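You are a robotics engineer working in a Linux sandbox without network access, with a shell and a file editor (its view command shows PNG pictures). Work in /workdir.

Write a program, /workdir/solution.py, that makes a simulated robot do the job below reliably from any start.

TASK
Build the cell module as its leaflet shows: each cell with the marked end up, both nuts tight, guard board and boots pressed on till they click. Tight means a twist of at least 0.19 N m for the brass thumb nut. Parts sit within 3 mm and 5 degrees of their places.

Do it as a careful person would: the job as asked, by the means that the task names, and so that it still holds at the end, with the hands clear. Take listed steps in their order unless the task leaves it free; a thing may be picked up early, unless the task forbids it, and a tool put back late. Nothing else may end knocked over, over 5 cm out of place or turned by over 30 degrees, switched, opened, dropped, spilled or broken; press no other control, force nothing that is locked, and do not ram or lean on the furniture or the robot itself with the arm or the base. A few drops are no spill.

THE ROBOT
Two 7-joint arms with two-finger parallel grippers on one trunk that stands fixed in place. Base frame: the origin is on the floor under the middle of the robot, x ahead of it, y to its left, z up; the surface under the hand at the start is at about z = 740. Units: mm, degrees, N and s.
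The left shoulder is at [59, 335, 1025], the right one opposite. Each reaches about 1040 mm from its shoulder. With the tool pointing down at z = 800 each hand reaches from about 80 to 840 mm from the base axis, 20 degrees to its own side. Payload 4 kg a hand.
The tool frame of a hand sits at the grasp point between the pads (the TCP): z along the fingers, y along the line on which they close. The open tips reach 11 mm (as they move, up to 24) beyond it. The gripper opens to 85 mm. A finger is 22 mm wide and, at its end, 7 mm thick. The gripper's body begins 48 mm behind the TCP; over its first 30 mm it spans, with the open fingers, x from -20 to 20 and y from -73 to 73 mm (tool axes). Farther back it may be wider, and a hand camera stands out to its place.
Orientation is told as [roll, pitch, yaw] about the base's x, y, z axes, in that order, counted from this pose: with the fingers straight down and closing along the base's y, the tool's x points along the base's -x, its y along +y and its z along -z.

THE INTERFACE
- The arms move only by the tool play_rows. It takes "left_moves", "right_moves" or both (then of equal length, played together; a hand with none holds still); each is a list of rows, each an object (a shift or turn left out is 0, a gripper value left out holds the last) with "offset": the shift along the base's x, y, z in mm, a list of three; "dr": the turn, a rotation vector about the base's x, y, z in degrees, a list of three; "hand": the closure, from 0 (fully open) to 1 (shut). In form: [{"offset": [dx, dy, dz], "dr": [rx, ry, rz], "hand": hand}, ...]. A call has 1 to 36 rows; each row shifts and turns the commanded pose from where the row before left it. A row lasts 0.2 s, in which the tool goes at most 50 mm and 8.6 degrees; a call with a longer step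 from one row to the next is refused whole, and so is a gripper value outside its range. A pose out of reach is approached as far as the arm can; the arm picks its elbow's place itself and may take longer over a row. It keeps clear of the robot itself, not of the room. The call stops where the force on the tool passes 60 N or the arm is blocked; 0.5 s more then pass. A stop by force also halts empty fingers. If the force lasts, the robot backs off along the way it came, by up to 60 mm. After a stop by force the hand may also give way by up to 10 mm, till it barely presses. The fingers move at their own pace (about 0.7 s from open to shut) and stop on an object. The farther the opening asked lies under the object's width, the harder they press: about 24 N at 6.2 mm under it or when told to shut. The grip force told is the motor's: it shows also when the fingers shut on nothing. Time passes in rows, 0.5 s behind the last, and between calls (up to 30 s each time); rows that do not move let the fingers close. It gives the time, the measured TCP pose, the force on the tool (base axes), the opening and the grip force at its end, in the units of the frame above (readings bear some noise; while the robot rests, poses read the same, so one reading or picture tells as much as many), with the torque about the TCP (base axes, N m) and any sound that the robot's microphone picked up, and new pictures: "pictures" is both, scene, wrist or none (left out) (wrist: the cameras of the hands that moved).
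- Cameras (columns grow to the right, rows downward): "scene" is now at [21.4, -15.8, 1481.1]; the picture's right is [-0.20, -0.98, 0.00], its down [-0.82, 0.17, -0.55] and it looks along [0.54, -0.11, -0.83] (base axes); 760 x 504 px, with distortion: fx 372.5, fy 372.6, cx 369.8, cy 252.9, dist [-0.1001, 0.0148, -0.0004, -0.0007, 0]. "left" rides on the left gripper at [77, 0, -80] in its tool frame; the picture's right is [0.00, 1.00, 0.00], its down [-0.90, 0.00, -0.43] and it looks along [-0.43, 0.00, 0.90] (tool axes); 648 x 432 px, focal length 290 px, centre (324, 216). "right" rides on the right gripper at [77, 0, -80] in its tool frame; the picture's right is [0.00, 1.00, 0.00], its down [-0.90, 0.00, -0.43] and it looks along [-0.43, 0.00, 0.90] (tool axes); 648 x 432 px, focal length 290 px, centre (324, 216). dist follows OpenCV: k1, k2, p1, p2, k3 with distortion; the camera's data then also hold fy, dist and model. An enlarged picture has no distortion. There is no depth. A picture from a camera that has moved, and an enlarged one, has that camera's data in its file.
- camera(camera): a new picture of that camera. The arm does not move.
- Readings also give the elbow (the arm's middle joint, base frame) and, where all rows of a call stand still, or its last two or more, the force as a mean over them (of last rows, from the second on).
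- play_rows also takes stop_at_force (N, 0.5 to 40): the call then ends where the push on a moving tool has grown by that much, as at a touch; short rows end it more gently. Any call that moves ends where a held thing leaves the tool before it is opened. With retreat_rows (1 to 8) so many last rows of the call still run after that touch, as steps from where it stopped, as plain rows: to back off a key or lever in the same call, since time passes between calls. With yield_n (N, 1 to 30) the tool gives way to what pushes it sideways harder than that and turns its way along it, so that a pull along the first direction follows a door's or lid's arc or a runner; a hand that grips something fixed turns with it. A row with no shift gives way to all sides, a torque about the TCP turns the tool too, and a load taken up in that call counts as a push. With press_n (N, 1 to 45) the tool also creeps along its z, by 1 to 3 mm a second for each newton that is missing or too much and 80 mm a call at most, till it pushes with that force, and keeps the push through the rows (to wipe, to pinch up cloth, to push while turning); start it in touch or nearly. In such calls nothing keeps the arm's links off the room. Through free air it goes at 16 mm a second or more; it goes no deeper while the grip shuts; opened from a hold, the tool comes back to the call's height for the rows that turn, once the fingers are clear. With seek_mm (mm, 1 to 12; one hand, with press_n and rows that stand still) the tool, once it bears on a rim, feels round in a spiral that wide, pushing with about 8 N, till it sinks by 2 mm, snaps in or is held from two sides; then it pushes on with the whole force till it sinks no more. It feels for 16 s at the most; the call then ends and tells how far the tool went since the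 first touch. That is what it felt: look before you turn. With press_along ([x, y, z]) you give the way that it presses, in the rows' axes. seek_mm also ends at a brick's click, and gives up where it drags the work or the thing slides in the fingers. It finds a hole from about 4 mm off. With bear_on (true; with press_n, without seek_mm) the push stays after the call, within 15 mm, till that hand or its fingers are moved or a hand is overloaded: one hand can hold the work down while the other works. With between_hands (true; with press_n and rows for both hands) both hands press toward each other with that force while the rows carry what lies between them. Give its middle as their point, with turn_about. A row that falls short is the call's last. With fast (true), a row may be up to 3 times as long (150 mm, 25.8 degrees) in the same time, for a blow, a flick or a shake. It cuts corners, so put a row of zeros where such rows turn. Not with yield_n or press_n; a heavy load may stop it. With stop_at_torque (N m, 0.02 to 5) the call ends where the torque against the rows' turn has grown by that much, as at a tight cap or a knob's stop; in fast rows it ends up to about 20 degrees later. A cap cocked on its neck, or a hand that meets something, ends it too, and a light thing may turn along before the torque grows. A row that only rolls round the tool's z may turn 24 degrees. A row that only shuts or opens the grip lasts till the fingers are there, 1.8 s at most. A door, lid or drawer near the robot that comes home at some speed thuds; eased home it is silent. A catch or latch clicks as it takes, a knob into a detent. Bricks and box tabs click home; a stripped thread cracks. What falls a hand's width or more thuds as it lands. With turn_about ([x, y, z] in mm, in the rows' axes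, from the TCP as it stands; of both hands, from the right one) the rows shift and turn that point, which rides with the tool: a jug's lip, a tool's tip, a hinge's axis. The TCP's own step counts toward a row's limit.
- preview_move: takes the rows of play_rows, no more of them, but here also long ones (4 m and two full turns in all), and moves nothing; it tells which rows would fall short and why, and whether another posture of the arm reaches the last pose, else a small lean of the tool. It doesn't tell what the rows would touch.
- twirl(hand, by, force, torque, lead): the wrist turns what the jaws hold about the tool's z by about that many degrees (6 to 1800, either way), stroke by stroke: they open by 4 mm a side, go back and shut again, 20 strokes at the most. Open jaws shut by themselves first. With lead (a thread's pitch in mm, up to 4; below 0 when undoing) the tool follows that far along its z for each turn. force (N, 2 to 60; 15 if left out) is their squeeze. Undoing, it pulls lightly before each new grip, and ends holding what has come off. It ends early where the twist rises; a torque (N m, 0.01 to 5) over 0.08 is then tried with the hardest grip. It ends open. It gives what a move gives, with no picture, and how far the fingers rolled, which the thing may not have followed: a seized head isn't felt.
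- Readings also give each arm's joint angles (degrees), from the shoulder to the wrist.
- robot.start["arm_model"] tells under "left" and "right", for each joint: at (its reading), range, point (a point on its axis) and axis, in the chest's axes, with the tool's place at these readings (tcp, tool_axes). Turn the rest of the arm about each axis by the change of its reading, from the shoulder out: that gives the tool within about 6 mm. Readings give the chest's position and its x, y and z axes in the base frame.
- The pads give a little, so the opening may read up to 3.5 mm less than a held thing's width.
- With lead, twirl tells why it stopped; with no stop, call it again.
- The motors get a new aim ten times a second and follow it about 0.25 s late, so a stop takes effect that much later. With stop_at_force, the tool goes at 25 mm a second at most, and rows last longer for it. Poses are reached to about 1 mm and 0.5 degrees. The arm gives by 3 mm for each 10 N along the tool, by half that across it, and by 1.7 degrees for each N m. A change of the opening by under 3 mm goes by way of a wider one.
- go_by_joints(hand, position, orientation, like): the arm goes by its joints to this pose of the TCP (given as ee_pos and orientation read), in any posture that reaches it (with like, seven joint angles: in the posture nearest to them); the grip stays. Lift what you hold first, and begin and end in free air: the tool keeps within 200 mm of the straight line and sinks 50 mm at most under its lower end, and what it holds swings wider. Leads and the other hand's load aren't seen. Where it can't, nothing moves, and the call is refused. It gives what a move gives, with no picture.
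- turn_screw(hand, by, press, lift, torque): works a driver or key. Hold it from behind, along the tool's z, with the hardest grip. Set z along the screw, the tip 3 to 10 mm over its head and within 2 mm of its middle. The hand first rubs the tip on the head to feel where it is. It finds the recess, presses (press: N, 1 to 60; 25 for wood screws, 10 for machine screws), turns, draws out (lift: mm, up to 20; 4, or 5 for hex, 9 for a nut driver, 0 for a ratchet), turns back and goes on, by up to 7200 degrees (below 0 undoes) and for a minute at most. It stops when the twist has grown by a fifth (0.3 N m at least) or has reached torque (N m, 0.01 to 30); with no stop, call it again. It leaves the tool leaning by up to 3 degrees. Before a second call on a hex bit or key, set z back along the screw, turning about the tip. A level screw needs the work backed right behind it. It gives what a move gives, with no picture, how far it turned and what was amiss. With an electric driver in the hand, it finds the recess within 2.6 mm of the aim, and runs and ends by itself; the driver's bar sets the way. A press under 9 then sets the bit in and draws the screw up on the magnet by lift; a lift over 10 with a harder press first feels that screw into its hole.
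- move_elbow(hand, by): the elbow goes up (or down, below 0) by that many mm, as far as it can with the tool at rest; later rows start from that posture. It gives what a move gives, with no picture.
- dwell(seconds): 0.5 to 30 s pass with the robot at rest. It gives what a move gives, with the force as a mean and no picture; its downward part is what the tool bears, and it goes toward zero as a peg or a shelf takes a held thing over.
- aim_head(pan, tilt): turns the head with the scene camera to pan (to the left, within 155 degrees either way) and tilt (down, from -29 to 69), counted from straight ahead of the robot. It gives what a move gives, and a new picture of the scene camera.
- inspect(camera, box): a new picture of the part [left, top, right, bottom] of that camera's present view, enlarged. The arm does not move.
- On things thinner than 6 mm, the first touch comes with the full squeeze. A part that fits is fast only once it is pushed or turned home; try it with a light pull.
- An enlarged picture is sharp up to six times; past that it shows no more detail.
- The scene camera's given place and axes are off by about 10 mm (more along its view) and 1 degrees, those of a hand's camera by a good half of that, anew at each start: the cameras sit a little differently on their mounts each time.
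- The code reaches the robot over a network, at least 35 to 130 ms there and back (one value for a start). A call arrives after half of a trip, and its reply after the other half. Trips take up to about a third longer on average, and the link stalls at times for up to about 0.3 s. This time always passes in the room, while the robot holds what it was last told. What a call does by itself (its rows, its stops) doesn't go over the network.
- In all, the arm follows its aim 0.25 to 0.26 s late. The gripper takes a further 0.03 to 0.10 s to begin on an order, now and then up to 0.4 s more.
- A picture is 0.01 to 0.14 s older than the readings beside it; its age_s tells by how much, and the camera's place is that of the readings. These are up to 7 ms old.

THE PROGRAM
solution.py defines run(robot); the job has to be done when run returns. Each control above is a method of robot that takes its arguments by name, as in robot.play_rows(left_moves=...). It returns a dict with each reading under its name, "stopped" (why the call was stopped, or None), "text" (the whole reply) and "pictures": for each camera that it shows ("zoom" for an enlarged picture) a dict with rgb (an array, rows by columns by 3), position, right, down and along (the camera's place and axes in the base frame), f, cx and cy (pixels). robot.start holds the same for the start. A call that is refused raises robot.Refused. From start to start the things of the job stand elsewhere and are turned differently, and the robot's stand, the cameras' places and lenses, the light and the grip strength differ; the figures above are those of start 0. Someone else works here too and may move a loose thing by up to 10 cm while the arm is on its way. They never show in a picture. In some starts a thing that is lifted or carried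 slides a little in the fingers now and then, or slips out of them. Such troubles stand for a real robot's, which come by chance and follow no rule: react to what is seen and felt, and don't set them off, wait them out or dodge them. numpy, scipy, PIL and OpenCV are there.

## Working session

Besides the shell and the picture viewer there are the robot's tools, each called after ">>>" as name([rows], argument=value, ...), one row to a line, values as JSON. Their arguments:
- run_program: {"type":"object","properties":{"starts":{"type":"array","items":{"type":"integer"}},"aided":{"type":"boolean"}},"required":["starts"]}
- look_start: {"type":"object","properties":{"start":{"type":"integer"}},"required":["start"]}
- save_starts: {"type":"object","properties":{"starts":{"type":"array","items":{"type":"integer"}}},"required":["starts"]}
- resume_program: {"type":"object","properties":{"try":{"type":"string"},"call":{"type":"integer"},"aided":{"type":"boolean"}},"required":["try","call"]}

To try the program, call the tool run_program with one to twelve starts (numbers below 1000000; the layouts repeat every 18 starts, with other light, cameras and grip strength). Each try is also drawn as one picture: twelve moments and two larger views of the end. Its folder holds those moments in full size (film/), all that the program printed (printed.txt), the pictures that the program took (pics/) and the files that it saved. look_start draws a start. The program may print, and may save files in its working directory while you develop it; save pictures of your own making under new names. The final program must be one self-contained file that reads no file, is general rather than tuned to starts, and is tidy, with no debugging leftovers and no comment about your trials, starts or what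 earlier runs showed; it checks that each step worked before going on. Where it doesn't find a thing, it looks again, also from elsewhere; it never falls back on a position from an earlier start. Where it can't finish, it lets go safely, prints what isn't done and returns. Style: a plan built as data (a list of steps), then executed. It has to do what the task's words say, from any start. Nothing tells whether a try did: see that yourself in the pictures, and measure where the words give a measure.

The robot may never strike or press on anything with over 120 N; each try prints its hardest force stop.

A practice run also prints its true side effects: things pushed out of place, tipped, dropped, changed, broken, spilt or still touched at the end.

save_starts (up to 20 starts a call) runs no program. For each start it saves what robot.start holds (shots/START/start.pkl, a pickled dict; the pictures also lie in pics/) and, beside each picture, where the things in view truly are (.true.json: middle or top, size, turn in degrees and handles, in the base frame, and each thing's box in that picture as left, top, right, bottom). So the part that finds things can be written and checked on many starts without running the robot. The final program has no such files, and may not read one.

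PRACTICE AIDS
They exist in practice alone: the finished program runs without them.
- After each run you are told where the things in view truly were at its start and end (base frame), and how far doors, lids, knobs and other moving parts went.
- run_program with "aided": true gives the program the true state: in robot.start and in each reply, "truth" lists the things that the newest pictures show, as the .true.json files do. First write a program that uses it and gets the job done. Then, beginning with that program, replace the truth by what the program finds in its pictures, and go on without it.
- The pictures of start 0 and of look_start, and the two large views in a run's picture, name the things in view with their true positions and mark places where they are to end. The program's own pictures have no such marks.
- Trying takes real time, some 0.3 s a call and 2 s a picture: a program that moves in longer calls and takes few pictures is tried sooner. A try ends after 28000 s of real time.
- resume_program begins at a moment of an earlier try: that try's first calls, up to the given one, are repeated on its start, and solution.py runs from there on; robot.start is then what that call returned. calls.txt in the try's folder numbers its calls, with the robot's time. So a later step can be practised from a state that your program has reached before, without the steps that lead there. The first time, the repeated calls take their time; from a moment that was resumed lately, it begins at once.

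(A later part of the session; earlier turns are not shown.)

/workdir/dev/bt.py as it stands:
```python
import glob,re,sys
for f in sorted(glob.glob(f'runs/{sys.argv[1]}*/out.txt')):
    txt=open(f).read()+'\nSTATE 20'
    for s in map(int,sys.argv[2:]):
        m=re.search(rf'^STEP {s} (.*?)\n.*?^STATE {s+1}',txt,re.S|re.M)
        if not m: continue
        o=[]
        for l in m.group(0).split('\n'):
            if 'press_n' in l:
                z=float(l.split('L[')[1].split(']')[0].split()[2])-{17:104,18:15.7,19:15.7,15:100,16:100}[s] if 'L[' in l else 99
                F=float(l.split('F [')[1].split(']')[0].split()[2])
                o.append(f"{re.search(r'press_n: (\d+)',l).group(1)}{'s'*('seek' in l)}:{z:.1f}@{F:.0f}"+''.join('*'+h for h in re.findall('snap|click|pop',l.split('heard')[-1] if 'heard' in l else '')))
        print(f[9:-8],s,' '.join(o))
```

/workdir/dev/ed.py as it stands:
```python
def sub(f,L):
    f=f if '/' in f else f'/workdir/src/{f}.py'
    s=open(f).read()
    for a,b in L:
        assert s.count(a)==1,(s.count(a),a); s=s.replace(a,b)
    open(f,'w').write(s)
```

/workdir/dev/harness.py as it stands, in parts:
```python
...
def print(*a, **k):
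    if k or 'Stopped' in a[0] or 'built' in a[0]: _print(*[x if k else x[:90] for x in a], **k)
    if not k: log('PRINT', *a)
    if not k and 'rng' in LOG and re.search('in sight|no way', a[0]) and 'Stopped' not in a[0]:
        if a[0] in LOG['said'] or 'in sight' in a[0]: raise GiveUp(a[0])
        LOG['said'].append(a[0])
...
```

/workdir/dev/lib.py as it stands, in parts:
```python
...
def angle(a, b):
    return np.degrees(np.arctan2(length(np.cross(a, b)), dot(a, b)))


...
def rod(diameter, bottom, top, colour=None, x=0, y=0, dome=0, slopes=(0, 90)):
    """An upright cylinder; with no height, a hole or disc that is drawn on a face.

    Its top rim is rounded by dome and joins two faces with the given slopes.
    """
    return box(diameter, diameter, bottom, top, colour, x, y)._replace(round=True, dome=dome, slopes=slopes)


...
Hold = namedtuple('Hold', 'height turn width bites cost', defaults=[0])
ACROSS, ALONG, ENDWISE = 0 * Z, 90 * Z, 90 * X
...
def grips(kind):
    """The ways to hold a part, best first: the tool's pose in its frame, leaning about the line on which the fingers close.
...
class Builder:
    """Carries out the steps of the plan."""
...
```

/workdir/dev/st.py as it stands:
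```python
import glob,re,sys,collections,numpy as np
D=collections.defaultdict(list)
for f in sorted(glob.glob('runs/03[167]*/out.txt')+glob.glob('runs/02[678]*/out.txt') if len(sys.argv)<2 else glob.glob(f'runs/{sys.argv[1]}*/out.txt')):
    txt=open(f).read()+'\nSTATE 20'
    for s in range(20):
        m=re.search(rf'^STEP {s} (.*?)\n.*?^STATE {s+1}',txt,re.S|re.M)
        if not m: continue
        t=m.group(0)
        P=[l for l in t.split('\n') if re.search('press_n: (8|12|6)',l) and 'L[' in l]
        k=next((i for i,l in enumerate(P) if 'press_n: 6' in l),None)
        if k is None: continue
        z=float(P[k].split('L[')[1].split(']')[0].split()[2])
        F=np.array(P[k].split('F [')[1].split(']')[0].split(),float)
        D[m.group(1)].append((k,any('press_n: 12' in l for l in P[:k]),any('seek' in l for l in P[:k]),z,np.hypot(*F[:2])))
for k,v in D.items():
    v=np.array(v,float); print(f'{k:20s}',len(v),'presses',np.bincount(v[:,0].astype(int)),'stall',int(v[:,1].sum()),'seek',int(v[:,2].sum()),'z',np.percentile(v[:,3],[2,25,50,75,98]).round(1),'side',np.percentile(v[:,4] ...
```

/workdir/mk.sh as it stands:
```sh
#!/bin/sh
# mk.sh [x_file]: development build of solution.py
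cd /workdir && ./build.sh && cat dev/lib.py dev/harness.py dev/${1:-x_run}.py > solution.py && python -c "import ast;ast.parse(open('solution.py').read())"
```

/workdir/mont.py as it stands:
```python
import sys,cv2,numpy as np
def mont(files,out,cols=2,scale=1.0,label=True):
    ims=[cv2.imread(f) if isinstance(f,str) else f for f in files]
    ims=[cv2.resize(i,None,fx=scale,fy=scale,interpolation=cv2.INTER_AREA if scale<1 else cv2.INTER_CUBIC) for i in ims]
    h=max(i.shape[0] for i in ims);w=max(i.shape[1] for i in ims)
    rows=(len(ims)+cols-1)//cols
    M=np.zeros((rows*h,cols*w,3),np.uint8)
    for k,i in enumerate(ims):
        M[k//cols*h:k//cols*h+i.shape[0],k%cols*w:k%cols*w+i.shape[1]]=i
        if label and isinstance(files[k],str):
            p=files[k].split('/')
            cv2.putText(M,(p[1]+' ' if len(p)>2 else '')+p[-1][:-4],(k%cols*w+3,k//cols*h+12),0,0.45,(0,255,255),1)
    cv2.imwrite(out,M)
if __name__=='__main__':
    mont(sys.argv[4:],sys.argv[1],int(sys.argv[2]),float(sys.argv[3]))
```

```bash
cd /workdir/dev; python - <<'EOF'
from ed import sub
sub('b_models',[("rod(18, 0, 18.1, colour","rod(17.5, 0, 18.1, colour"),("rod(25, 4, 14, 'brass')","rod(24.4, 4, 14, 'brass')")])
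sub('g_job',[("10, 3.6, Builder.tighten","10, 5, Builder.tighten"),("15, 0, Builder.click) for colour","15, 1, Builder.click) for colour")])
EOF
cat > g.py <<'EOF'
from util import *
for k in ('nut','red boot'):
    G=grips(k); print(k,len(G),[(g.width,g.depth,round(g.cost,1),round(angle(g.tool[:3,2],-Z))) for g in G[:6]], sum(g.width==G[0].width for g in G))
EOF
ulimit -v 2500000; python g.py; cd ..; ./mk.sh; cd dev; python g.py
```

```text
nut 174 [(25, np.float64(10.5), 0, 0), (25, np.float64(11.0), 0, 6), (25, np.float64(11.0), 0, 6), (25, np.float64(10.5), 0, 12), (25, np.float64(10.5), 0, 12), (25, np.float64(10.0), 0, 18)] 172
red boot 166 [(18, np.float64(11.0), 0, 0), (18, np.float64(10.5), 0, 6), (18, np.float64(10.5), 0, 6), (18, np.float64(10.0), 0, 12), (18, np.float64(10.0), 0, 12), (18, np.float64(10.0), 0, 18)] 166
nut 2 [(14, np.float64(11.0), 20, 90), (14, np.float64(11.0), 23, 90)] 2
red boot 0 [] 0
```

```bash
cd /workdir/dev; python - <<'EOF'
from ed import sub
sub('f_grips',[("Hold(10, ACROSS, 18, ","Hold(10, ACROSS, 17.5, "),("Hold(9, ACROSS, 25, ","Hold(9, ACROSS, 24.4, ")])
EOF
cd ..; ./mk.sh; cd dev; ulimit -v 2500000; python g.py;  timeout 500 python det.py 0 1 2 6 7 11 18 21 22 24 25 29 30 31
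```

```text
nut 174 [(24.4, np.float64(10.5), 0, 0), (24.4, np.float64(11.0), 0, 6), (24.4, np.float64(11.0), 0, 6), (24.4, np.float64(10.5), 0, 12), (24.4, np.float64(10.5), 0, 12), (24.4, np.float64(10.0), 0, 18)] 172
red boot 166 [(17.5, np.float64(11.0), 0, 0), (17.5, np.float64(10.5), 0, 6), (17.5, np.float64(10.5), 0, 6), (17.5, np.float64(10.0), 0, 12), (17.5, np.float64(10.0), 0, 12), (17.5, np.float64(9.5), 0, 18)] 166
0 11+14s mat59 lea66 bas74 cov63 hol83 cel51 pla77 boa66 sen66 nut61 red79 bla76 sle67
1 11+12s mat59 lea58 bas68 cov55 hol83 cel61 ERR3 pla83 boa72 sen73 nut52 red66 bla72 sle53
2 11+17s mat59 lea62 bas65 cov63 hol82 cel44 pla76 boa69 sen75 nut57 red77 bla73 sle75
6 16+26s mat54 lea45 bas63 cov60 hol77 cel56 pla77 boa53 sen45 nut43 red62 bla47 sle56
7 14+29s mat55 lea52 bas45 cov59 hol69 cel51 pla64 boa45 sen55 nut42 red61 bla54 sle56
11 12+24s mat52 lea52 bas62 cov49 hol65 cel49 pla63 boa46 sen49 nut50 red52 bla42 sle49
18 12+23s mat57 lea63 bas59 cov55 hol79 cel54 pla73 boa55 sen74 nut45 red78 bla72 sle67
21 12+27s mat56 lea61 bas59 cov56 hol72 cel44 pla71 boa49 sen65 nut46 red70 bla69 sle63
22 12+13s mat59 lea61 bas66 cov67 hol82 cel62 pla80 boa63 sen63 nut50 red75 bla70 sle67
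24 11+11s mat58 lea67 bas69 cov62 hol84 cel57 pla81 boa61 sen65 nut51 red81 bla79 sle68
25 11+19s mat59 lea64 bas69 cov53 hol81 cel55 pla76 boa49 sen76 nut51 red79 bla74 sle83
29 12+19s mat59 lea65 bas74 cov60 hol84 cel58 pla78 boa63 sen61 nut56 red77 bla79 sle72
30 11+13s mat54 lea64 bas69 cov69 hol81 cel53 pla77 boa64 sen75 nut57 red81 bla79 sle61
31 12+26s mat60 lea65 bas66 cov61 hol87 cel61 pla82 boa51 sen69 nut36 red67 bla75 sle67
```

```bash
cd /workdir; rm -f runs/02[0-5]_*/fit*.pkl
```

```text
(no output)
```

>>> run_program(starts=[126,127,128,129,130,131,132,133,134,135])

```text
start 126: the program ran to its end; ended at 1531 s after 610 calls; force stops 0; side effects: none; picture: runs/038_start126/film.png
truly, at the start (base frame, mm): module base middle [408.0, -58.0, 798.0], turned -165.0 degrees; temperature sensor middle [546.0, 96.0, 769.0], turned 177.0 degrees; teal cell middle [415.0, 150.0, 775.0], turned 172.0 degrees; teal cell middle [616.0, 150.0, 781.0], turned 137.0 degrees; teal cell middle [510.0, 150.0, 781.0], turned -176.0 degrees; teal cell middle [669.0, 205.0, 781.0], turned -129.0 degrees; teal cell middle [563.0, 150.0, 781.0], turned -82.0 degrees; teal cell middle [616.0, 205.0, 781.0], turned -35.0 degrees; teal cell middle [563.0, 205.0, 781.0], turned 12.0 degrees; teal cell middle [669.0, 150.0, 781.0], turned 59.0 degrees; spacer sleeve middle [360.0, -305.0, 765.0], turned 24.0 degrees; spacer sleeve middle [686.0, -347.0, 765.0], turned -119.0 degrees; upper cell holder middle [737.0, 15.0, 760.0], turned -90.0 degrees; copper bus plate middle [635.0, 50.0, 757.0], turned -90.0 degrees; copper bus plate middle [635.0, -35.0, 757.0], turned -90.0 degrees; clamp cover middle [737.0, -200.0, 764.0], turned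 -90.0 degrees
truly, at the end (base frame, mm): module base middle [408.0, -59.0, 798.0], turned -165.0 degrees; temperature sensor middle [408.0, -59.0, 778.0], turned -171.0 degrees; teal cell middle [400.0, -83.0, 790.0], turned -117.0 degrees; teal cell middle [454.0, -69.0, 791.0], turned -124.0 degrees; teal cell middle [416.0, -35.0, 791.0], turned 42.0 degrees; teal cell middle [362.0, -49.0, 789.0], turned 66.0 degrees; teal cell middle [389.0, -42.0, 790.0], turned -15.0 degrees; teal cell middle [443.0, -28.0, 791.0], turned -14.0 degrees; teal cell middle [427.0, -76.0, 791.0], turned -81.0 degrees; teal cell middle [372.0, -90.0, 789.0], turned -126.0 degrees; spacer sleeve middle [478.0, -41.0, 782.0], turned 36.0 degrees; spacer sleeve middle [339.0, -78.0, 778.0], turned -48.0 degrees; upper cell holder middle [407.0, -59.0, 820.0], turned -165.0 degrees; copper bus plate middle [380.0, -67.0, 825.0], turned -165.0 degrees; copper bus plate middle [435.0, -52.0, 827.0], turned 15.0 degrees; clamp cover middle [407.0, -59.0, 835.0], turned 15.0 degrees
The module is built.

start 127: the program ran to its end; ended at 1453 s after 575 calls; force stops 0; side effects: none; picture: runs/038_start127/film.png
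truly, at the start (base frame, mm): module base middle [462.0, -115.0, 798.0], turned 92.0 degrees; temperature sensor middle [713.0, 142.0, 769.0], turned -164.0 degrees; teal cell middle [349.0, 226.0, 775.0], turned 126.0 degrees; teal cell middle [631.0, 123.0, 781.0], turned 83.0 degrees; teal cell middle [559.0, 191.0, 781.0], turned -177.0 degrees; teal cell middle [718.0, 244.0, 781.0], turned -130.0 degrees; teal cell middle [612.0, 190.0, 781.0], turned -83.0 degrees; teal cell middle [665.0, 244.0, 781.0], turned -36.0 degrees; teal cell middle [612.0, 245.0, 781.0], turned 11.0 degrees; teal cell middle [718.0, 189.0, 781.0], turned 58.0 degrees; spacer sleeve middle [599.0, -129.0, 771.0], turned -15.0 degrees; spacer sleeve middle [654.0, -227.0, 771.0], turned 176.0 degrees; upper cell holder middle [784.0, 53.0, 760.0], turned -91.0 degrees; copper bus plate middle [683.0, 89.0, 757.0], turned -91.0 degrees; copper bus plate middle [682.0, 4.0, 757.0], turned -91.0 degrees; clamp cover middle [748.0, -164.0, 764.0], turned 83.0 degrees
truly, at the end (base frame, mm): module base middle [461.0, -115.0, 798.0], turned 91.0 degrees; temperature sensor middle [461.0, -115.0, 778.0], turned 92.0 degrees; teal cell middle [440.0, -102.0, 789.0], turned 106.0 degrees; teal cell middle [483.0, -157.0, 792.0], turned 178.0 degrees; teal cell middle [440.0, -130.0, 789.0], turned 37.0 degrees; teal cell middle [481.0, -73.0, 791.0], turned 159.0 degrees; teal cell middle [441.0, -158.0, 789.0], turned -124.0 degrees; teal cell middle [481.0, -101.0, 791.0], turned -29.0 degrees; teal cell middle [482.0, -129.0, 792.0], turned -54.0 degrees; teal cell middle [439.0, -74.0, 789.0], turned -49.0 degrees; spacer sleeve middle [463.0, -187.0, 780.0], turned 11.0 degrees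; spacer sleeve middle [460.0, -44.0, 780.0], turned 56.0 degrees; upper cell holder middle [459.0, -115.0, 819.0], turned -88.0 degrees; copper bus plate middle [459.0, -144.0, 826.0], turned -89.0 degrees; copper bus plate middle [457.0, -87.0, 826.0], turned 91.0 degrees; clamp cover middle [458.0, -115.0, 834.0], turned -89.0 degrees
The module is built.

start 128: the program ran to its end; ended at 1367 s after 529 calls; force stops 0; side effects: none; picture: runs/038_start128/film.png
truly, at the start (base frame, mm): module base middle [393.0, 67.0, 798.0], turned -103.0 degrees; temperature sensor middle [503.0, 7.0, 769.0], turned 52.0 degrees; teal cell middle [445.0, 255.0, 775.0], turned 65.0 degrees; teal cell middle [616.0, 200.0, 781.0], turned 137.0 degrees; teal cell middle [510.0, 200.0, 781.0], turned -176.0 degrees; teal cell middle [669.0, 255.0, 781.0], turned -129.0 degrees; teal cell middle [589.0, -49.0, 781.0], turned -94.0 degrees; teal cell middle [616.0, 255.0, 781.0], turned -35.0 degrees; teal cell middle [563.0, 255.0, 781.0], turned 12.0 degrees; teal cell middle [669.0, 200.0, 781.0], turned 59.0 degrees; spacer sleeve middle [496.0, -37.0, 771.0], turned 33.0 degrees; spacer sleeve middle [571.0, 5.0, 771.0], turned -90.0 degrees; upper cell holder middle [737.0, 65.0, 760.0], turned -90.0 degrees; copper bus plate middle [635.0, 100.0, 757.0], turned -90.0 degrees; copper bus plate middle [635.0, 15.0, 757.0], turned -90.0 degrees; clamp cover middle [736.0, -164.0, 764.0], turned -111.0 degrees
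truly, at the end (base frame, mm): module base middle [392.0, 68.0, 798.0], turned -103.0 degrees; temperature sensor middle [393.0, 68.0, 778.0], turned -108.0 degrees; teal cell middle [409.0, 49.0, 791.0], turned 71.0 degrees; teal cell middle [423.0, 104.0, 791.0], turned -133.0 degrees; teal cell middle [403.0, 22.0, 790.0], turned -174.0 degrees; teal cell middle [363.0, 31.0, 789.0], turned -63.0 degrees; teal cell middle [382.0, 114.0, 789.0], turned -66.0 degrees; teal cell middle [369.0, 59.0, 789.0], turned 121.0 degrees; teal cell middle [375.0, 86.0, 789.0], turned 55.0 degrees; teal cell middle [416.0, 76.0, 791.0], turned 179.0 degrees; spacer sleeve middle [409.0, 138.0, 781.0], turned 76.0 degrees; spacer sleeve middle [376.0, -3.0, 779.0], turned -90.0 degrees; upper cell holder middle [391.0, 68.0, 819.0], turned 77.0 degrees; copper bus plate middle [384.0, 40.0, 826.0], turned -103.0 degrees; copper bus plate middle [397.0, 95.0, 826.0], turned 77.0 degrees; clamp cover middle [390.0, 68.0, 834.0], turned 76.0 degrees
The module is built.

start 129: the program ran to its end; ended at 1454 s after 580 calls; force stops 0; side effects: none; picture: runs/038_start129/film.png
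truly, at the start (base frame, mm): module base middle [419.0, -110.0, 798.0], turned -45.0 degrees; temperature sensor middle [563.0, 4.0, 769.0], turned -13.0 degrees; teal cell middle [425.0, 91.0, 750.0], turned -90.0 degrees; teal cell middle [616.0, 40.0, 781.0], turned 137.0 degrees; teal cell middle [510.0, 40.0, 781.0], turned -176.0 degrees; teal cell middle [669.0, 96.0, 781.0], turned -129.0 degrees; teal cell middle [563.0, 40.0, 781.0], turned -82.0 degrees; teal cell middle [616.0, 95.0, 781.0], turned -35.0 degrees; teal cell middle [563.0, 95.0, 781.0], turned 12.0 degrees; teal cell middle [669.0, 41.0, 781.0], turned 59.0 degrees; spacer sleeve middle [435.0, -380.0, 747.0], turned -77.0 degrees; spacer sleeve middle [668.0, -361.0, 771.0], turned 22.0 degrees; upper cell holder middle [738.0, -94.0, 760.0], turned -90.0 degrees; copper bus plate middle [636.0, -60.0, 757.0], turned -90.0 degrees; copper bus plate middle [637.0, -145.0, 757.0], turned -90.0 degrees; clamp cover middle [757.0, -344.0, 764.0], turned -95.0 degrees
truly, at the end (base frame, mm): module base middle [418.0, -110.0, 798.0], turned -45.0 degrees; teal cell middle [443.0, -105.0, 791.0], turned -60.0 degrees; teal cell middle [413.0, -135.0, 791.0], turned -163.0 degrees; teal cell middle [424.0, -85.0, 790.0], turned 103.0 degrees; teal cell middle [393.0, -115.0, 790.0], turned -151.0 degrees; teal cell middle [404.0, -65.0, 789.0], turned 1.0 degrees; teal cell middle [374.0, -95.0, 789.0], turned -111.0 degrees; teal cell middle [433.0, -155.0, 791.0], turned 65.0 degrees; teal cell middle [463.0, -124.0, 792.0], turned 103.0 degrees; spacer sleeve middle [368.0, -59.0, 778.0], turned 153.0 degrees; upper cell holder middle [418.0, -109.0, 820.0], turned -45.0 degrees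; copper bus plate middle [438.0, -129.0, 827.0], turned -45.0 degrees; copper bus plate middle [397.0, -90.0, 826.0], turned 135.0 degrees; clamp cover middle [418.0, -110.0, 835.0], turned 135.0 degrees; brass thumb nut middle [468.0, -160.0, 852.0], turned 46.0 degrees; brass thumb nut middle [366.0, -58.0, 848.0], turned -41.0 degrees
The module is built.

start 130: the program ran to its end; ended at 1806 s after 717 calls; force stops 0; side effects: none; picture: runs/038_start130/film.png
truly, at the start (base frame, mm): module base middle [464.0, -118.0, 798.0], turned -21.0 degrees; temperature sensor middle [486.0, 26.0, 746.0], turned 100.0 degrees; teal cell middle [545.0, 140.0, 781.0], turned -169.0 degrees; teal cell middle [632.0, 7.0, 781.0], turned -118.0 degrees; teal cell middle [560.0, 50.0, 781.0], turned -176.0 degrees; teal cell middle [719.0, 105.0, 781.0], turned -129.0 degrees; teal cell middle [588.0, 4.0, 781.0], turned -72.0 degrees; teal cell middle [666.0, 105.0, 781.0], turned -35.0 degrees; teal cell middle [613.0, 105.0, 781.0], turned 12.0 degrees; teal cell middle [719.0, 50.0, 781.0], turned 59.0 degrees; spacer sleeve middle [657.0, -425.0, 771.0], turned -120.0 degrees; spacer sleeve middle [475.0, -304.0, 765.0], turned -64.0 degrees; upper cell holder middle [796.0, -93.0, 760.0], turned 86.0 degrees; copper bus plate middle [685.0, -50.0, 757.0], turned -90.0 degrees; copper bus plate middle [685.0, -135.0, 757.0], turned -90.0 degrees; clamp cover middle [787.0, -300.0, 764.0], turned -90.0 degrees
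truly, at the end (base frame, mm): module base middle [463.0, -118.0, 798.0], turned -21.0 degrees; temperature sensor middle [463.0, -119.0, 778.0], turned 155.0 degrees; teal cell middle [484.0, -103.0, 791.0], turned -35.0 degrees; teal cell middle [431.0, -83.0, 789.0], turned 3.0 degrees; teal cell middle [442.0, -133.0, 790.0], turned -96.0 degrees; teal cell middle [495.0, -153.0, 791.0], turned -109.0 degrees; teal cell middle [416.0, -123.0, 789.0], turned 145.0 degrees; teal cell middle [469.0, -143.0, 791.0], turned -78.0 degrees; teal cell middle [457.0, -93.0, 790.0], turned -111.0 degrees; teal cell middle [510.0, -113.0, 791.0], turned 54.0 degrees; spacer sleeve middle [397.0, -92.0, 778.0], turned -57.0 degrees; spacer sleeve middle [531.0, -144.0, 782.0], turned -85.0 degrees; upper cell holder middle [463.0, -118.0, 820.0], turned -21.0 degrees; copper bus plate middle [436.0, -108.0, 825.0], turned -21.0 degrees; copper bus plate middle [489.0, -127.0, 827.0], turned -21.0 degrees; clamp cover middle [463.0, -117.0, 835.0], turned -21.0 degrees
The module is built.

start 131: the program ran to its end; ended at 1347 s after 553 calls; force stops 0; side effects: none; picture: runs/038_start131/film.png
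truly, at the start (base frame, mm): module base middle [514.0, -15.0, 799.0], turned -173.0 degrees; temperature sensor middle [765.0, 241.0, 769.0], turned -60.0 degrees; teal cell middle [562.0, 239.0, 781.0], turned 164.0 degrees; teal cell middle [702.0, 99.0, 781.0], turned -89.0 degrees; teal cell middle [560.0, 150.0, 781.0], turned -176.0 degrees; teal cell middle [719.0, 205.0, 781.0], turned -129.0 degrees; teal cell middle [595.0, 109.0, 781.0], turned 35.0 degrees; teal cell middle [666.0, 205.0, 781.0], turned -35.0 degrees; teal cell middle [613.0, 205.0, 781.0], turned 12.0 degrees; teal cell middle [719.0, 150.0, 781.0], turned 59.0 degrees; spacer sleeve middle [427.0, -159.0, 765.0], turned 3.0 degrees; spacer sleeve middle [869.0, -166.0, 747.0], turned -97.0 degrees; upper cell holder middle [787.0, 15.0, 760.0], turned -90.0 degrees; copper bus plate middle [685.0, 50.0, 757.0], turned -90.0 degrees; copper bus plate middle [685.0, -35.0, 757.0], turned -90.0 degrees; clamp cover middle [787.0, -200.0, 764.0], turned -90.0 degrees
truly, at the end (base frame, mm): module base middle [513.0, -14.0, 799.0], turned -174.0 degrees; temperature sensor middle [514.0, -14.0, 779.0], turned 158.0 degrees; teal cell middle [497.0, 5.0, 791.0], turned 85.0 degrees; teal cell middle [501.0, -36.0, 791.0], turned -156.0 degrees; teal cell middle [529.0, -33.0, 791.0], turned 104.0 degrees; teal cell middle [470.0, 3.0, 790.0], turned -86.0 degrees; teal cell middle [557.0, -31.0, 792.0], turned 9.0 degrees; teal cell middle [553.0, 11.0, 792.0], turned -15.0 degrees; teal cell middle [525.0, 9.0, 791.0], turned 58.0 degrees; teal cell middle [474.0, -39.0, 790.0], turned -168.0 degrees; spacer sleeve middle [586.0, -7.0, 783.0], turned -25.0 degrees; spacer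 sleeve middle [442.0, -21.0, 779.0], turned 52.0 degrees; upper cell holder middle [513.0, -14.0, 820.0], turned 5.0 degrees; copper bus plate middle [541.0, -12.0, 828.0], turned 5.0 degrees; copper bus plate middle [486.0, -17.0, 826.0], turned -175.0 degrees; clamp cover middle [512.0, -14.0, 835.0], turned 5.0 degrees
The module is built.

start 132: the program ran to its end; ended at 1352 s after 531 calls; force stops 0; side effects: none; picture: runs/038_start132/film.png
truly, at the start (base frame, mm): module base middle [508.0, -58.0, 801.0], turned 76.0 degrees; temperature sensor middle [834.0, 201.0, 763.0], turned -95.0 degrees; teal cell middle [384.0, 97.0, 775.0], turned -73.0 degrees; teal cell middle [616.0, 100.0, 781.0], turned 137.0 degrees; teal cell middle [510.0, 100.0, 781.0], turned -176.0 degrees; teal cell middle [669.0, 155.0, 781.0], turned -129.0 degrees; teal cell middle [563.0, 100.0, 781.0], turned -82.0 degrees; teal cell middle [616.0, 155.0, 781.0], turned -35.0 degrees; teal cell middle [563.0, 155.0, 781.0], turned 12.0 degrees; teal cell middle [669.0, 100.0, 781.0], turned 59.0 degrees; spacer sleeve middle [625.0, -391.0, 765.0], turned 32.0 degrees; spacer sleeve middle [423.0, -256.0, 765.0], turned -1.0 degrees; upper cell holder middle [737.0, -35.0, 760.0], turned -90.0 degrees; copper bus plate middle [635.0, 0.0, 757.0], turned -90.0 degrees; copper bus plate middle [635.0, -85.0, 757.0], turned -90.0 degrees; clamp cover middle [739.0, -235.0, 764.0], turned 76.0 degrees
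truly, at the end (base frame, mm): module base middle [509.0, -58.0, 801.0], turned 76.0 degrees; temperature sensor middle [508.0, -58.0, 781.0], turned 169.0 degrees; teal cell middle [519.0, -104.0, 793.0], turned 146.0 degrees; teal cell middle [492.0, -40.0, 793.0], turned 45.0 degrees; teal cell middle [526.0, -77.0, 793.0], turned -26.0 degrees; teal cell middle [485.0, -66.0, 793.0], turned 98.0 degrees; teal cell middle [533.0, -50.0, 793.0], turned -48.0 degrees; teal cell middle [478.0, -94.0, 793.0], turned -69.0 degrees; teal cell middle [539.0, -22.0, 793.0], turned 83.0 degrees; teal cell middle [498.0, -12.0, 793.0], turned 103.0 degrees; spacer sleeve middle [492.0, -128.0, 783.0], turned 12.0 degrees; spacer sleeve middle [526.0, 12.0, 783.0], turned 67.0 degrees; upper cell holder middle [509.0, -58.0, 822.0], turned 76.0 degrees; copper bus plate middle [516.0, -31.0, 829.0], turned 76.0 degrees; copper bus plate middle [503.0, -85.0, 829.0], turned 76.0 degrees; clamp cover middle [508.0, -58.0, 837.0], turned 76.0 degrees
The module is built.

start 133: the program ran to its end; ended at 1378 s after 569 calls; force stops 0; side effects: none; picture: runs/038_start133/film.png
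truly, at the start (base frame, mm): module base middle [438.0, -6.0, 798.0], turned 105.0 degrees; temperature sensor middle [567.0, -81.0, 769.0], turned -3.0 degrees; teal cell middle [441.0, 194.0, 775.0], turned -31.0 degrees; teal cell middle [616.0, 150.0, 781.0], turned 137.0 degrees; teal cell middle [510.0, 150.0, 781.0], turned -176.0 degrees; teal cell middle [669.0, 205.0, 781.0], turned -129.0 degrees; teal cell middle [569.0, 31.0, 781.0], turned -158.0 degrees; teal cell middle [616.0, 205.0, 781.0], turned -35.0 degrees; teal cell middle [563.0, 205.0, 781.0], turned 12.0 degrees; teal cell middle [669.0, 150.0, 781.0], turned 59.0 degrees; spacer sleeve middle [712.0, -320.0, 771.0], turned 164.0 degrees; spacer sleeve middle [675.0, -217.0, 771.0], turned 147.0 degrees; upper cell holder middle [737.0, 15.0, 760.0], turned -90.0 degrees; copper bus plate middle [635.0, 50.0, 757.0], turned -90.0 degrees; copper bus plate middle [635.0, -35.0, 757.0], turned -90.0 degrees; clamp cover middle [472.0, -252.0, 761.0], turned 18.0 degrees
truly, at the end (base frame, mm): module base middle [437.0, -6.0, 798.0], turned 104.0 degrees; temperature sensor middle [438.0, -6.0, 778.0], turned -137.0 degrees; teal cell middle [413.0, 3.0, 789.0], turned -50.0 degrees; teal cell middle [427.0, -52.0, 790.0], turned -154.0 degrees; teal cell middle [461.0, -14.0, 791.0], turned -176.0 degrees; teal cell middle [406.0, 30.0, 789.0], turned 155.0 degrees; teal cell middle [467.0, -41.0, 792.0], turned -96.0 degrees; teal cell middle [454.0, 13.0, 791.0], turned -36.0 degrees; teal cell middle [447.0, 40.0, 791.0], turned -117.0 degrees; teal cell middle [420.0, -25.0, 790.0], turned 20.0 degrees; spacer sleeve middle [455.0, -76.0, 781.0], turned 62.0 degrees; spacer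 sleeve middle [420.0, 65.0, 779.0], turned -169.0 degrees; upper cell holder middle [436.0, -6.0, 820.0], turned 104.0 degrees; copper bus plate middle [428.0, 20.0, 826.0], turned -76.0 degrees; copper bus plate middle [443.0, -33.0, 827.0], turned 104.0 degrees; clamp cover middle [435.0, -6.0, 835.0], turned -76.0 degrees
The module is built.

start 134: the program ran to its end; ended at 2222 s after 894 calls; force stops 0; side effects: none; picture: runs/038_start134/film.png
truly, at the start (base frame, mm): module base middle [472.0, -75.0, 798.0], turned 1.0 degrees; temperature sensor middle [491.0, 50.0, 763.0], turned 147.0 degrees; teal cell middle [446.0, 193.0, 775.0], turned 72.0 degrees; teal cell middle [690.0, 156.0, 781.0], turned 86.0 degrees; teal cell middle [560.0, 200.0, 781.0], turned -176.0 degrees; teal cell middle [719.0, 255.0, 781.0], turned -129.0 degrees; teal cell middle [616.0, 153.0, 781.0], turned -135.0 degrees; teal cell middle [666.0, 255.0, 781.0], turned -35.0 degrees; teal cell middle [613.0, 255.0, 781.0], turned 12.0 degrees; teal cell middle [719.0, 200.0, 781.0], turned 59.0 degrees; spacer sleeve middle [836.0, -126.0, 771.0], turned 96.0 degrees; spacer sleeve middle [668.0, -265.0, 771.0], turned 120.0 degrees; upper cell holder middle [787.0, 65.0, 760.0], turned -90.0 degrees; copper bus plate middle [685.0, 100.0, 757.0], turned -90.0 degrees; copper bus plate middle [685.0, 15.0, 757.0], turned -90.0 degrees; clamp cover middle [787.0, -150.0, 764.0], turned -90.0 degrees
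truly, at the end (base frame, mm): module base middle [472.0, -75.0, 798.0], turned 1.0 degrees; temperature sensor middle [473.0, -75.0, 778.0], turned 168.0 degrees; teal cell middle [485.0, -54.0, 791.0], turned 121.0 degrees; teal cell middle [430.0, -97.0, 789.0], turned 37.0 degrees; teal cell middle [458.0, -55.0, 790.0], turned 109.0 degrees; teal cell middle [513.0, -54.0, 791.0], turned 5.0 degrees; teal cell middle [430.0, -55.0, 789.0], turned -4.0 degrees; teal cell middle [487.0, -96.0, 791.0], turned -13.0 degrees; teal cell middle [458.0, -96.0, 790.0], turned 65.0 degrees; teal cell middle [514.0, -96.0, 791.0], turned -97.0 degrees; spacer sleeve middle [544.0, -74.0, 782.0], turned -128.0 degrees; spacer sleeve middle [400.0, -77.0, 778.0], turned 178.0 degrees; upper cell holder middle [471.0, -76.0, 820.0], turned 1.0 degrees; copper bus plate middle [443.0, -77.0, 825.0], turned 1.0 degrees; copper bus plate middle [499.0, -75.0, 827.0], turned 1.0 degrees; clamp cover middle [470.0, -76.0, 835.0], turned 1.0 degrees
The module is built.

start 135: the program ran to its end; ended at 1381 s after 567 calls; force stops 0; side effects: none; picture: runs/038_start135/film.png
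truly, at the start (base frame, mm): module base middle [487.0, 34.0, 798.0], turned -175.0 degrees; temperature sensor middle [462.0, 119.0, 763.0], turned 71.0 degrees; teal cell middle [566.0, 202.0, 781.0], turned 90.0 degrees; teal cell middle [668.0, 104.0, 781.0], turned -90.0 degrees; teal cell middle [566.0, 147.0, 781.0], turned -176.0 degrees; teal cell middle [725.0, 203.0, 781.0], turned -129.0 degrees; teal cell middle [619.0, 147.0, 781.0], turned -82.0 degrees; teal cell middle [672.0, 202.0, 781.0], turned -35.0 degrees; teal cell middle [619.0, 202.0, 781.0], turned 12.0 degrees; teal cell middle [725.0, 148.0, 781.0], turned 59.0 degrees; spacer sleeve middle [392.0, -252.0, 765.0], turned 81.0 degrees; spacer sleeve middle [562.0, -186.0, 771.0], turned 124.0 degrees; upper cell holder middle [786.0, -10.0, 760.0], turned -87.0 degrees; copper bus plate middle [692.0, 47.0, 757.0], turned -90.0 degrees; copper bus plate middle [692.0, -38.0, 757.0], turned -90.0 degrees; clamp cover middle [794.0, -202.0, 764.0], turned -90.0 degrees
truly, at the end (base frame, mm): module base middle [487.0, 34.0, 798.0], turned -175.0 degrees; temperature sensor middle [488.0, 34.0, 778.0], turned 56.0 degrees; teal cell middle [474.0, 12.0, 790.0], turned 155.0 degrees; teal cell middle [530.0, 16.0, 791.0], turned -107.0 degrees; teal cell middle [499.0, 56.0, 791.0], turned -103.0 degrees; teal cell middle [444.0, 52.0, 789.0], turned 120.0 degrees; teal cell middle [527.0, 58.0, 791.0], turned -65.0 degrees; teal cell middle [472.0, 54.0, 790.0], turned -21.0 degrees; teal cell middle [503.0, 14.0, 791.0], turned 122.0 degrees; teal cell middle [447.0, 10.0, 789.0], turned -47.0 degrees; spacer sleeve middle [416.0, 29.0, 778.0], turned -128.0 degrees; spacer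 sleeve middle [559.0, 40.0, 782.0], turned 163.0 degrees; upper cell holder middle [486.0, 34.0, 820.0], turned 5.0 degrees; copper bus plate middle [514.0, 36.0, 827.0], turned -175.0 degrees; copper bus plate middle [459.0, 31.0, 825.0], turned 5.0 degrees; clamp cover middle [485.0, 34.0, 835.0], turned 4.0 degrees
The module is built.
```

```bash
cd /workdir; N=30 W=170 ./sm 038 | grep -v "END real\|module is built\|gone \[\] new \[\] missing \[\]"; python dev/st.py 038; python dev/bt.py 038 15 16 18 19 | awk '{printf "%s | ", $0; if (NR%4==0) print ""}' | sed 's/| start[0-9]*/|/g'
```

```text
== 038_start126
: STOCK 71 5 gone [red boot[650. -196. 758.]1] new [red boot[650. -195. 755.]179] missing [] 
18: PRINT red boot: the red boot is no longer where it was
18: STOCK 547 5 gone [red boot[410. -204. 749.]93] new [red boot[411. -204. 749.]87] missing [] 
19: FINAL nut[-72.7 -0.2 99.3] nut[71.5 0.5 99.5] board[-0.6 -0. 103.5] red boot[100.7 -25.3 17.] black boot[-101.1 -26.2 16.6]
== 038_start127
0: PRINT temperature sensor: the sensor is not seen in its seat
19: FINAL nut[-73.1 -0.7 99.4] nut[71. -0.3 99.5] board[-1. -0.2 103.8] red boot[100.8 -24.9 15.1] black boot[-102.7 -25.2 14.5]
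== 038_start128
19: FINAL nut[-72.9 -0.1 99.6] nut[71.2 1. 99.5] board[-0.8 -0.1 103.8] red boot[100.4 -24.9 16.4] black boot[-101.9 -26.2 17.]
== 038_start129
16: PRINT thumb nut: the nut slipped out of the fingers
16: STOCK 473 5 gone [nut[516. -430. 781.]6] new [nut[516. -430. 753.]3] missing [] 
19: FINAL nut[-71.9 0.2 99.6] nut[72.4 0.3 99.2] board[0.9 -0.1 103.5] red boot[101.1 -25.9 16.6] black boot[-101. -26. 17.3]
== 038_start130
0: PRINT temperature sensor: the sensor slipped out of the fingers
0: STOCK 121 10 gone [sensor[484. 25. 767.]71] new [sensor[486. 23. 747.]92] missing [] 
4:   #223 t511 l 20 [-63.5 -242.4 68.6] F [0.6 -1. 0.9] w11.6 L[-4.6 184. 96.8][1.4 1.3 79.1] [33. 37. 5. 79. -5. 64. -45.] STOP stopped in row 10 (left hand): the held t
4: PRINT cell with + up: the cell slipped out of the fingers
4: STOCK 248 10 gone [cell[522. 55. 875.]5] new [cell[549. 165. 773.]57] missing [] 
12: PRINT bus plate: the plate slipped out of the fingers
12: STOCK 486 10 gone [plate[518. -116. 872.]7] new [plate[541. -91. 765.]41] missing [] 
19: FINAL nut[-72.8 -0.1 100.2] nut[71.3 0. 100.2] board[-0.1 0.3 104.2] red boot[100.3 -25.8 17.6] black boot[-101.6 -26. 17.6]
== 038_start131
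19: FINAL nut[-72.4 -0.6 99.7] nut[71.9 -0.6 99.8] board[0. -0.7 103.9] red boot[100.8 -26.6 17.3] black boot[-101.2 -26.1 16.1]
== 038_start132
19: FINAL nut[-72.4 0.3 99.5] nut[71.9 0.9 99.5] board[0.1 1.1 103.8] red boot[100.9 -25.1 17.2] black boot[-101.3 -25.7 16.3]
== 038_start133
19: FINAL nut[-72.1 -0.1 100.] nut[71.9 -0.9 99.7] board[-0.6 -0.1 103.9] red boot[100.5 -27.1 17.] black boot[-101.4 -25.8 17.2]
== 038_start134
7:   #237 t451 l 16 [-206.6 -351.6 98.6] F [-0.5 -0.5 0.] w11.8 L[40.5 -22.8 190.1][0.2 0.2 0.1] [48. 43. 2. 64. 5. 68. -49.] STOP stopped in row 16 (left hand): the held
7: PRINT cell with - up: the cell slipped out of the fingers
7: STOCK 262 10 gone [cell[511. -95. 901.]174, red boot[731. -154. 758.]3] new [cell[558. 24. 757.]90] missing [red boot] 
7: STOCK 287 10 gone [] new [red boot[731. -154. 757.]8] missing [] 
8: PRINT cell with - up: the cell is not seen in its seat
11: PRINT upper holder: the holder is no longer where it was
11: STOCK 437 10 gone [holder[785. 62. 754.]5] new [holder[778. 30. 760.]0] missing [] 
18: PRINT red boot: the red boot is no longer where it was
18: PRINT red boot: the red boot is no longer where it was
18: PRINT red boot: the red boot is no longer where it was
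18: PRINT red boot: the red boot is no longer where it was
18: PRINT red boot: the red boot is no longer where it was
18: PRINT red boot: the red boot is no longer where it was
18: PRINT red boot: the red boot is no longer where it was
18: PRINT red boot: the red boot is no longer where it was
18: PRINT red boot: the red boot is no longer where it was
18: PRINT red boot: the red boot is no longer where it was
18: PRINT red boot: the red boot is no longer where it was
== 038_start135
11: PRINT upper holder: the holder slipped out of the fingers
11: STOCK 325 10 gone [holder[767. -18. 862.]4] new [holder[784. -9. 760.]0] missing [] 
19: FINAL nut[-72.7 0.1 99.4] nut[71.6 0.4 99.5] board[0. 0.3 103.6] red boot[100.7 -25.6 17.] black boot[-101.4 -26. 16.4]
temperature sensor   10 presses [0 0 9 0 1] stall 1 seek 1 z [ 9.  10.  10.4 10.7 11.2] side [1.6 3. ]
cell with + up       40 presses [ 0  0 35  0  4  0  0  0  0  1] stall 5 seek 5 z [ 9.8 11.  11.4 11.7 12.1] side [1.5 2.2]
cell with - up       40 presses [ 0  0 35  2  3] stall 4 seek 3 z [79.7 80.3 80.7 81.  81.5] side [1.4 2.6]
spacer sleeve        20 presses [ 0  0  0  0 10  7  3] stall 1 seek 1 z [ 9.6 10.7 11.2 11.4 12. ] side [1.3 1.9]
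upper holder         10 presses [0 0 0 8 1 0 0 1] stall 1 seek 1 z [61.1 61.2 61.4 61.4 61.9] side [1.8 2.7]
bus plate            20 presses [ 0 20] stall 0 seek 0 z [82.4 83.9 84.2 84.9 86. ] side [1.1 1.8]
clamp cover          10 presses [0 0 7 1 1 0 0 1] stall 2 seek 2 z [71.  73.4 73.6 73.9 74.2] side [1.3 1.6]
thumb nut            20 presses [ 0 20] stall 0 seek 0 z [103.7 104.3 105.4 105.9 106.6] side [2.1 3.4]
guard board          10 presses [ 0 10] stall 0 seek 0 z [102.7 103.  103.3 103.6 104. ] side [2.5 4.4]
red boot             10 presses [0 0 9 1] stall 0 seek 0 z [15.8 17.1 17.2 17.4 17.7] side [1.6 2.6]
black boot           10 presses [0 0 8 2] stall 0 seek 0 z [15.3 17.  17.2 17.5 18. ] side [1.8 2.4]
start126 15 8:4.0@2 6:4.0@6 | 16 8:6.1@3 6:6.0@6 | 18 8:99.0@7 5:-9.3@2 8:99.0@7 8:7.4@-0 8:1.0@4*snap 6:1.0@6 | 19 8:6.3@-0 8:0.9@5*snap 6:0.9@6 | 
start127 15 8:3.7@4 6:3.7@6 | 16 8:5.9@3 6:5.9@6 | 18 8:7.2@0 8:1.5@4*snap 6:1.5@6 | 19 8:12.6@5 8:4.0@1 8:1.5@6*snap 6:1.5@6 | 
start128 15 8:3.8@2 6:3.7@6 | 16 8:4.2@1 6:4.1@6 | 18 8:8.4@0 8:2.0@3*snap 6:2.0@6 | 19 8:6.6@0 8:-0.7@4*snap 6:-0.7@6 | 
start129 15 8:4.9@3 6:4.9@5 | 16 8:4.0@3 6:4.0@6 | 18 8:5.1@-0 8:1.5@6*snap 6:1.4@7 | 19 8:7.0@0 8:1.5@5*snap 6:1.5@6 | 
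start130 15 8:6.1@4 6:6.1@5 | 16 8:6.1@3 6:6.2@6 | 18 8:7.0@-0 8:2.0@5*snap 6:2.0@6 | 19 8:9.4@0 8:3.3@1 8:2.3@7 6:2.4@6 12:2.3@12 5:2.4@5 5:99.0@0 15:99.0@13*snap | 
start131 15 8:4.5@2 6:4.4@6 | 16 8:5.9@3 6:5.4@5 | 18 8:11.1@4 8:6.5@4 8:-0.1@4*snap 6:-0.1@6 | 19 8:5.0@-0 8:2.1@5*snap 6:2.1@6 | 
start132 15 8:4.8@3 6:4.8@6 | 16 8:4.9@2 6:4.9@6 | 18 8:5.1@0 8:1.5@5*snap 6:1.5@6 | 19 8:6.5@-0 8:1.4@4*snap 6:1.3@6 | 
start133 15 8:5.5@5 6:5.5@5 | 16 8:5.5@2 6:5.5@6 | 18 8:6.3@0 8:1.4@5*snap 6:1.4@6 | 19 8:5.3@0 8:1.8@5*snap 6:1.8@6 | 
start134 15 8:6.7@4 6:6.7@6 | 16 5:-103.2@2 8:5.9@3 6:5.9@6 | 18 8:5.1@-0 8:1.8@6*snap 6:1.8@6 | 19 8:7.3@0 8:1.5@3*snap 6:1.5@7 | 
start135 15 8:5.5@2 6:5.5@6 | 16 8:6.5@3 6:6.5@6 | 18 8:4.9@0 8:1.7@6*snap 6:1.6@6 | 19 8:8.5@4 8:1.8@4*snap 6:1.8@5 | 
```

```bash
cd /workdir; W=170 ./lg 038_start134 18 19 | grep -v "module edges\|^  #" | head -90; W=170 ./lg 038_start126 18 19 | grep -v "module edges\|^  #" | head -30; grep "fit.* red boot" runs/038_start126/out.txt | head -3
```

```text
STEP 18 red boot
MOVE red boot[731. -154. 757.]8 9r w17.5 d10.0 8/10 to [574. -99. 763.]
  fit126 grip red boot at [731.4 -154.5 757.5] moved [0.49 -0.4 -0.] [0. 0. -0.] agree [0.47 0.94 67.]
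PRINT red boot: the red boot is no longer where it was
  fit127 take_stock red boot at [731. -154.1 757.2] moved [-0.43 0.37 -0.31] [8.19 3.41 -40.6] agree [0.76 0.99 335.]
STOCK 673 5 gone [] new [] missing [] 
MOVE red boot[731. -154. 757.]1 10r w17.5 d10.0 13/10 to [574. -99. 763.]
  fit128 grip red boot at [731.1 -154.2 757.2] moved [0.14 -0.02 0.] [-0. 0. -0.] agree [0.62 0.99 67.]
PRINT red boot: the red boot is no longer where it was
  fit129 take_stock red boot at [731. -154.1 757.3] moved [-0.1 0.08 0.13] [-0.43 -0.66 29.58] agree [0.75 0.98 334.]
STOCK 687 5 gone [] new [] missing [] 
MOVE red boot[731. -154. 757.]1 11r w17.5 d10.0 12/10 to [574. -99. 763.]
  fit130 grip red boot at [730.9 -154.2 757.3] moved [-0.09 -0.11 0.] [-0. 0. -0.] agree [0.61 0.99 67.]
PRINT red boot: the red boot is no longer where it was
  fit131 take_stock red boot at [731.1 -154.1 757.2] moved [0.17 0.04 -0.14] [-0.75 -0.52 33.86] agree [0.76 0.99 333.]
STOCK 702 5 gone [] new [] missing [] 
MOVE red boot[731. -154. 757.]1 15r w17.5 d10.0 13/10 to [574. -99. 763.]
  fit132 grip red boot at [730.9 -153.7 757.2] moved [-0.18 0.45 0.] [0. 0. 0.] agree [0.63 0.99 67.]
PRINT red boot: the red boot is no longer where it was
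  fit133 take_stock red boot at [731. -154.1 756.9] moved [0.12 -0.41 -0.3] [0.57 0.78 -45.51] agree [0.74 0.99 335.]
STOCK 717 5 gone [] new [] missing [] 
MOVE red boot[731. -154. 757.]1 27r w17.5 d9.5 19/16 to [574. -99. 763.]
  fit134 grip red boot at [731.1 -154.1 756.9] moved [0.07 -0.04 0.] [-0. 0. 0.] agree [0.64 0.99 67.]
PRINT red boot: the red boot is no longer where it was
  fit135 take_stock red boot at [731. -154.2 757.3] moved [-0.14 -0.09 0.4] [-0.12 -0.13 4.87] agree [0.76 0.99 333.]
STOCK 732 5 gone [] new [] missing [] 
MOVE red boot[731. -154. 757.]1 28r w17.5 d10.0 12/10 to [574. -99. 763.]
  fit136 grip red boot at [731. -154. 757.3] moved [0.02 0.25 0.] [0. 0. -0.] agree [0.61 0.99 67.]
PRINT red boot: the red boot is no longer where it was
  fit137 take_stock red boot at [730.9 -154.2 757.6] moved [-0.06 -0.22 0.28] [0.42 0.42 -28.03] agree [0.76 0.98 335.]
STOCK 746 5 gone [] new [] missing [] 
MOVE red boot[731. -154. 758.]1 30r w17.5 d6.0 30/29 to [574. -99. 763.]
  fit138 grip red boot at [731.4 -154.7 757.6] moved [0.45 -0.5 0.] [-0. 0. -0.] agree [0.67 0.99 66.]
PRINT red boot: the red boot is no longer where it was
  fit139 take_stock red boot at [731. -154.2 757.2] moved [-0.4 0.47 -0.33] [0.27 -0.23 -7.42] agree [0.76 0.99 334.]
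STOCK 760 5 gone [] new [] missing [] 
MOVE red boot[731. -154. 757.]1 32r w17.5 d9.0 18/17 to [574. -99. 763.]
  fit140 grip red boot at [731. -154.1 757.2] moved [0.03 0.17 0.] [-0. -0. 0.] agree [0.57 0.98 55.]
PRINT red boot: the red boot is no longer where it was
  fit141 take_stock red boot at [731. -154.4 757.5] moved [0.02 -0.32 0.27] [0.24 0.48 -37.19] agree [0.75 0.99 335.]
STOCK 776 5 gone [] new [] missing [] 
MOVE red boot[731. -154. 757.]1 32r w17.5 d9.0 18/17 to [574. -99. 763.]
  fit142 grip red boot at [730.9 -154. 757.5] moved [-0.11 0.41 0.] [0. 0. -0.] agree [0.55 0.98 53.]
PRINT red boot: the red boot is no longer where it was
  fit143 take_stock red boot at [730.9 -154. 757.2] moved [-0.02 -0.07 -0.26] [-0.09 -0.06 -11.08] agree [0.74 0.99 334.]
STOCK 791 5 gone [] new [] missing [] 
MOVE red boot[731. -154. 757.]1 33r w17.5 d9.0 19/17 to [574. -99. 763.]
  fit144 grip red boot at [730.8 -154.1 757.2] moved [-0.07 -0.02 0.] [0. -0. -0.] agree [0.52 0.98 67.]
PRINT red boot: the red boot is no longer where it was
  fit145 take_stock red boot at [731.1 -154.2 756.9] moved [0.23 -0.17 -0.38] [0.68 0.04 -27.19] agree [0.75 0.99 333.]
STOCK 805 5 gone [] new [] missing [] 
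MOVE red boot[731. -154. 757.]1 37r w17.5 d9.0 19/17 to [574. -99. 763.]
  fit146 grip red boot at [731. -154.1 756.9] moved [-0.09 0.09 0.] [-0. -0. 0.] agree [0.54 0.98 67.]
PRINT red boot: the red boot is no longer where it was
  fit147 take_stock red boot at [731. -154.1 757.6] moved [0.05 0.01 0.77] [0.18 0.16 -9.37] agree [0.75 0.99 335.]
STOCK 820 5 gone [] new [] missing [] 
MOVE red boot[731. -154. 758.]1 38r w17.5 d5.0 42/41 to [574. -99. 763.]
  fit148 grip red boot at [730.5 -153.2 757.6] moved [-0.53 0.93 -0.] [-0. 0. 0.] agree [0.65 0.99 64.]
  fit149 measure_load red boot at [571.1 -97.7 817.3] moved [-0.74 1.04 -0.69] [0.4 0.05 0.03] agree [0.58 0.83 52.]
  fit150 fit_module base at [471.2 -75.4 798.5] moved [-0.51 0.03 -0.01] [0. 0. -0.17] agree [0.62 0.93 389.]
  fit151 fit_module base at [470.9 -75. 798.5] moved [-0.3 0.45 -0.] [0. 0. 0.1] agree [0.61 0.91 386.]
  fit152 watch red boot at [573.3 -99. 773.7] moved [0.07 0.11 1.2] [0. -0. -0.] agree [0.57 0.99 64.]
STATE 19 call 843 real 1663s cpu 238s
STEP 18 red boot
MOVE red boot[650. -195. 755.]179 105r w17.5 d5.0 47/42 to [418. -200. 749.]
  fit113 grip red boot at [650.4 -194.5 754.6] moved [0.34 1.03 0.] [-0. 0. -0.] agree [0.54 0.98 78.]
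  fit114 measure_load red boot at [408. -205.9 783.1] moved [0.04 -0.69 -0.2] [0.38 -0.73 0.13] agree [0.54 0.94 74.]
MOVE red boot[409. -205. 749.]90 47l w17.5 d4.5 42/50 to [305. -59. 757.]
  fit115 grip red boot at [410.2 -204.3 748.7] moved [1.35 0.51 0.] [0. -0. 0.4] agree [0.47 0.95 57.]
PRINT red boot: the red boot is no longer where it was
  fit116 fit_module base at [407.7 -59.2 799.] moved [-0.49 -0.05 0.19] [0.18 0.04 0.19] agree [0.65 0.77 1309.]
  fit117 take_stock red boot at [410.2 -204.2 749.1] moved [0.01 0.08 0.33] [19.36 8.54 1.] agree [0.47 0.94 388.]
STOCK 547 5 gone [red boot[410. -204. 749.]93] new [red boot[411. -204. 749.]87] missing [] 
MOVE red boot[411. -204. 749.]87 46l w17.5 d4.5 39/50 to [305. -60. 757.]
  fit118 grip red boot at [411. -203.9 749.1] moved [0.2 -0.1 -0.] [-0. 0. 0.2] agree [0.6 0.99 56.]
  fit119 measure_load red boot at [301.9 -58. 812.4] moved [0.8 1.18 0.32] [-0.03 -0.41 -0.01] agree [0.62 0.78 58.]
  fit120 fit_module base at [408.2 -59.2 799.] moved [0.51 0.02 -0.02] [0. -0. -0.21] agree [0.54 0.95 400.]
  fit121 fit_module base at [408. -59.4 799.] moved [-0.16 -0.22 -0.02] [-0. -0.01 -0.04] agree [0.57 0.91 376.]
  fit122 watch red boot at [304.6 -59.5 768.1] moved [-0.06 0.05 1.25] [-0. 0. 0.] agree [0.56 0.99 63.]
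STATE 19 call 574 real 1446s cpu 148s
  fit1 take_stock red boot at [650. -195.5 758.1] moved [0.06 -0.72 0.68] [1.97 0.39 -18.09] agree [0.73 0.97 201.]
  fit113 grip red boot at [650.4 -194.5 754.6] moved [0.34 1.03 0.] [-0. 0. -0.] agree [0.54 0.98 78.]
  fit114 measure_load red boot at [408. -205.9 783.1] moved [0.04 -0.69 -0.2] [0.38 -0.73 0.13] agree [0.54 0.94 74.]
```

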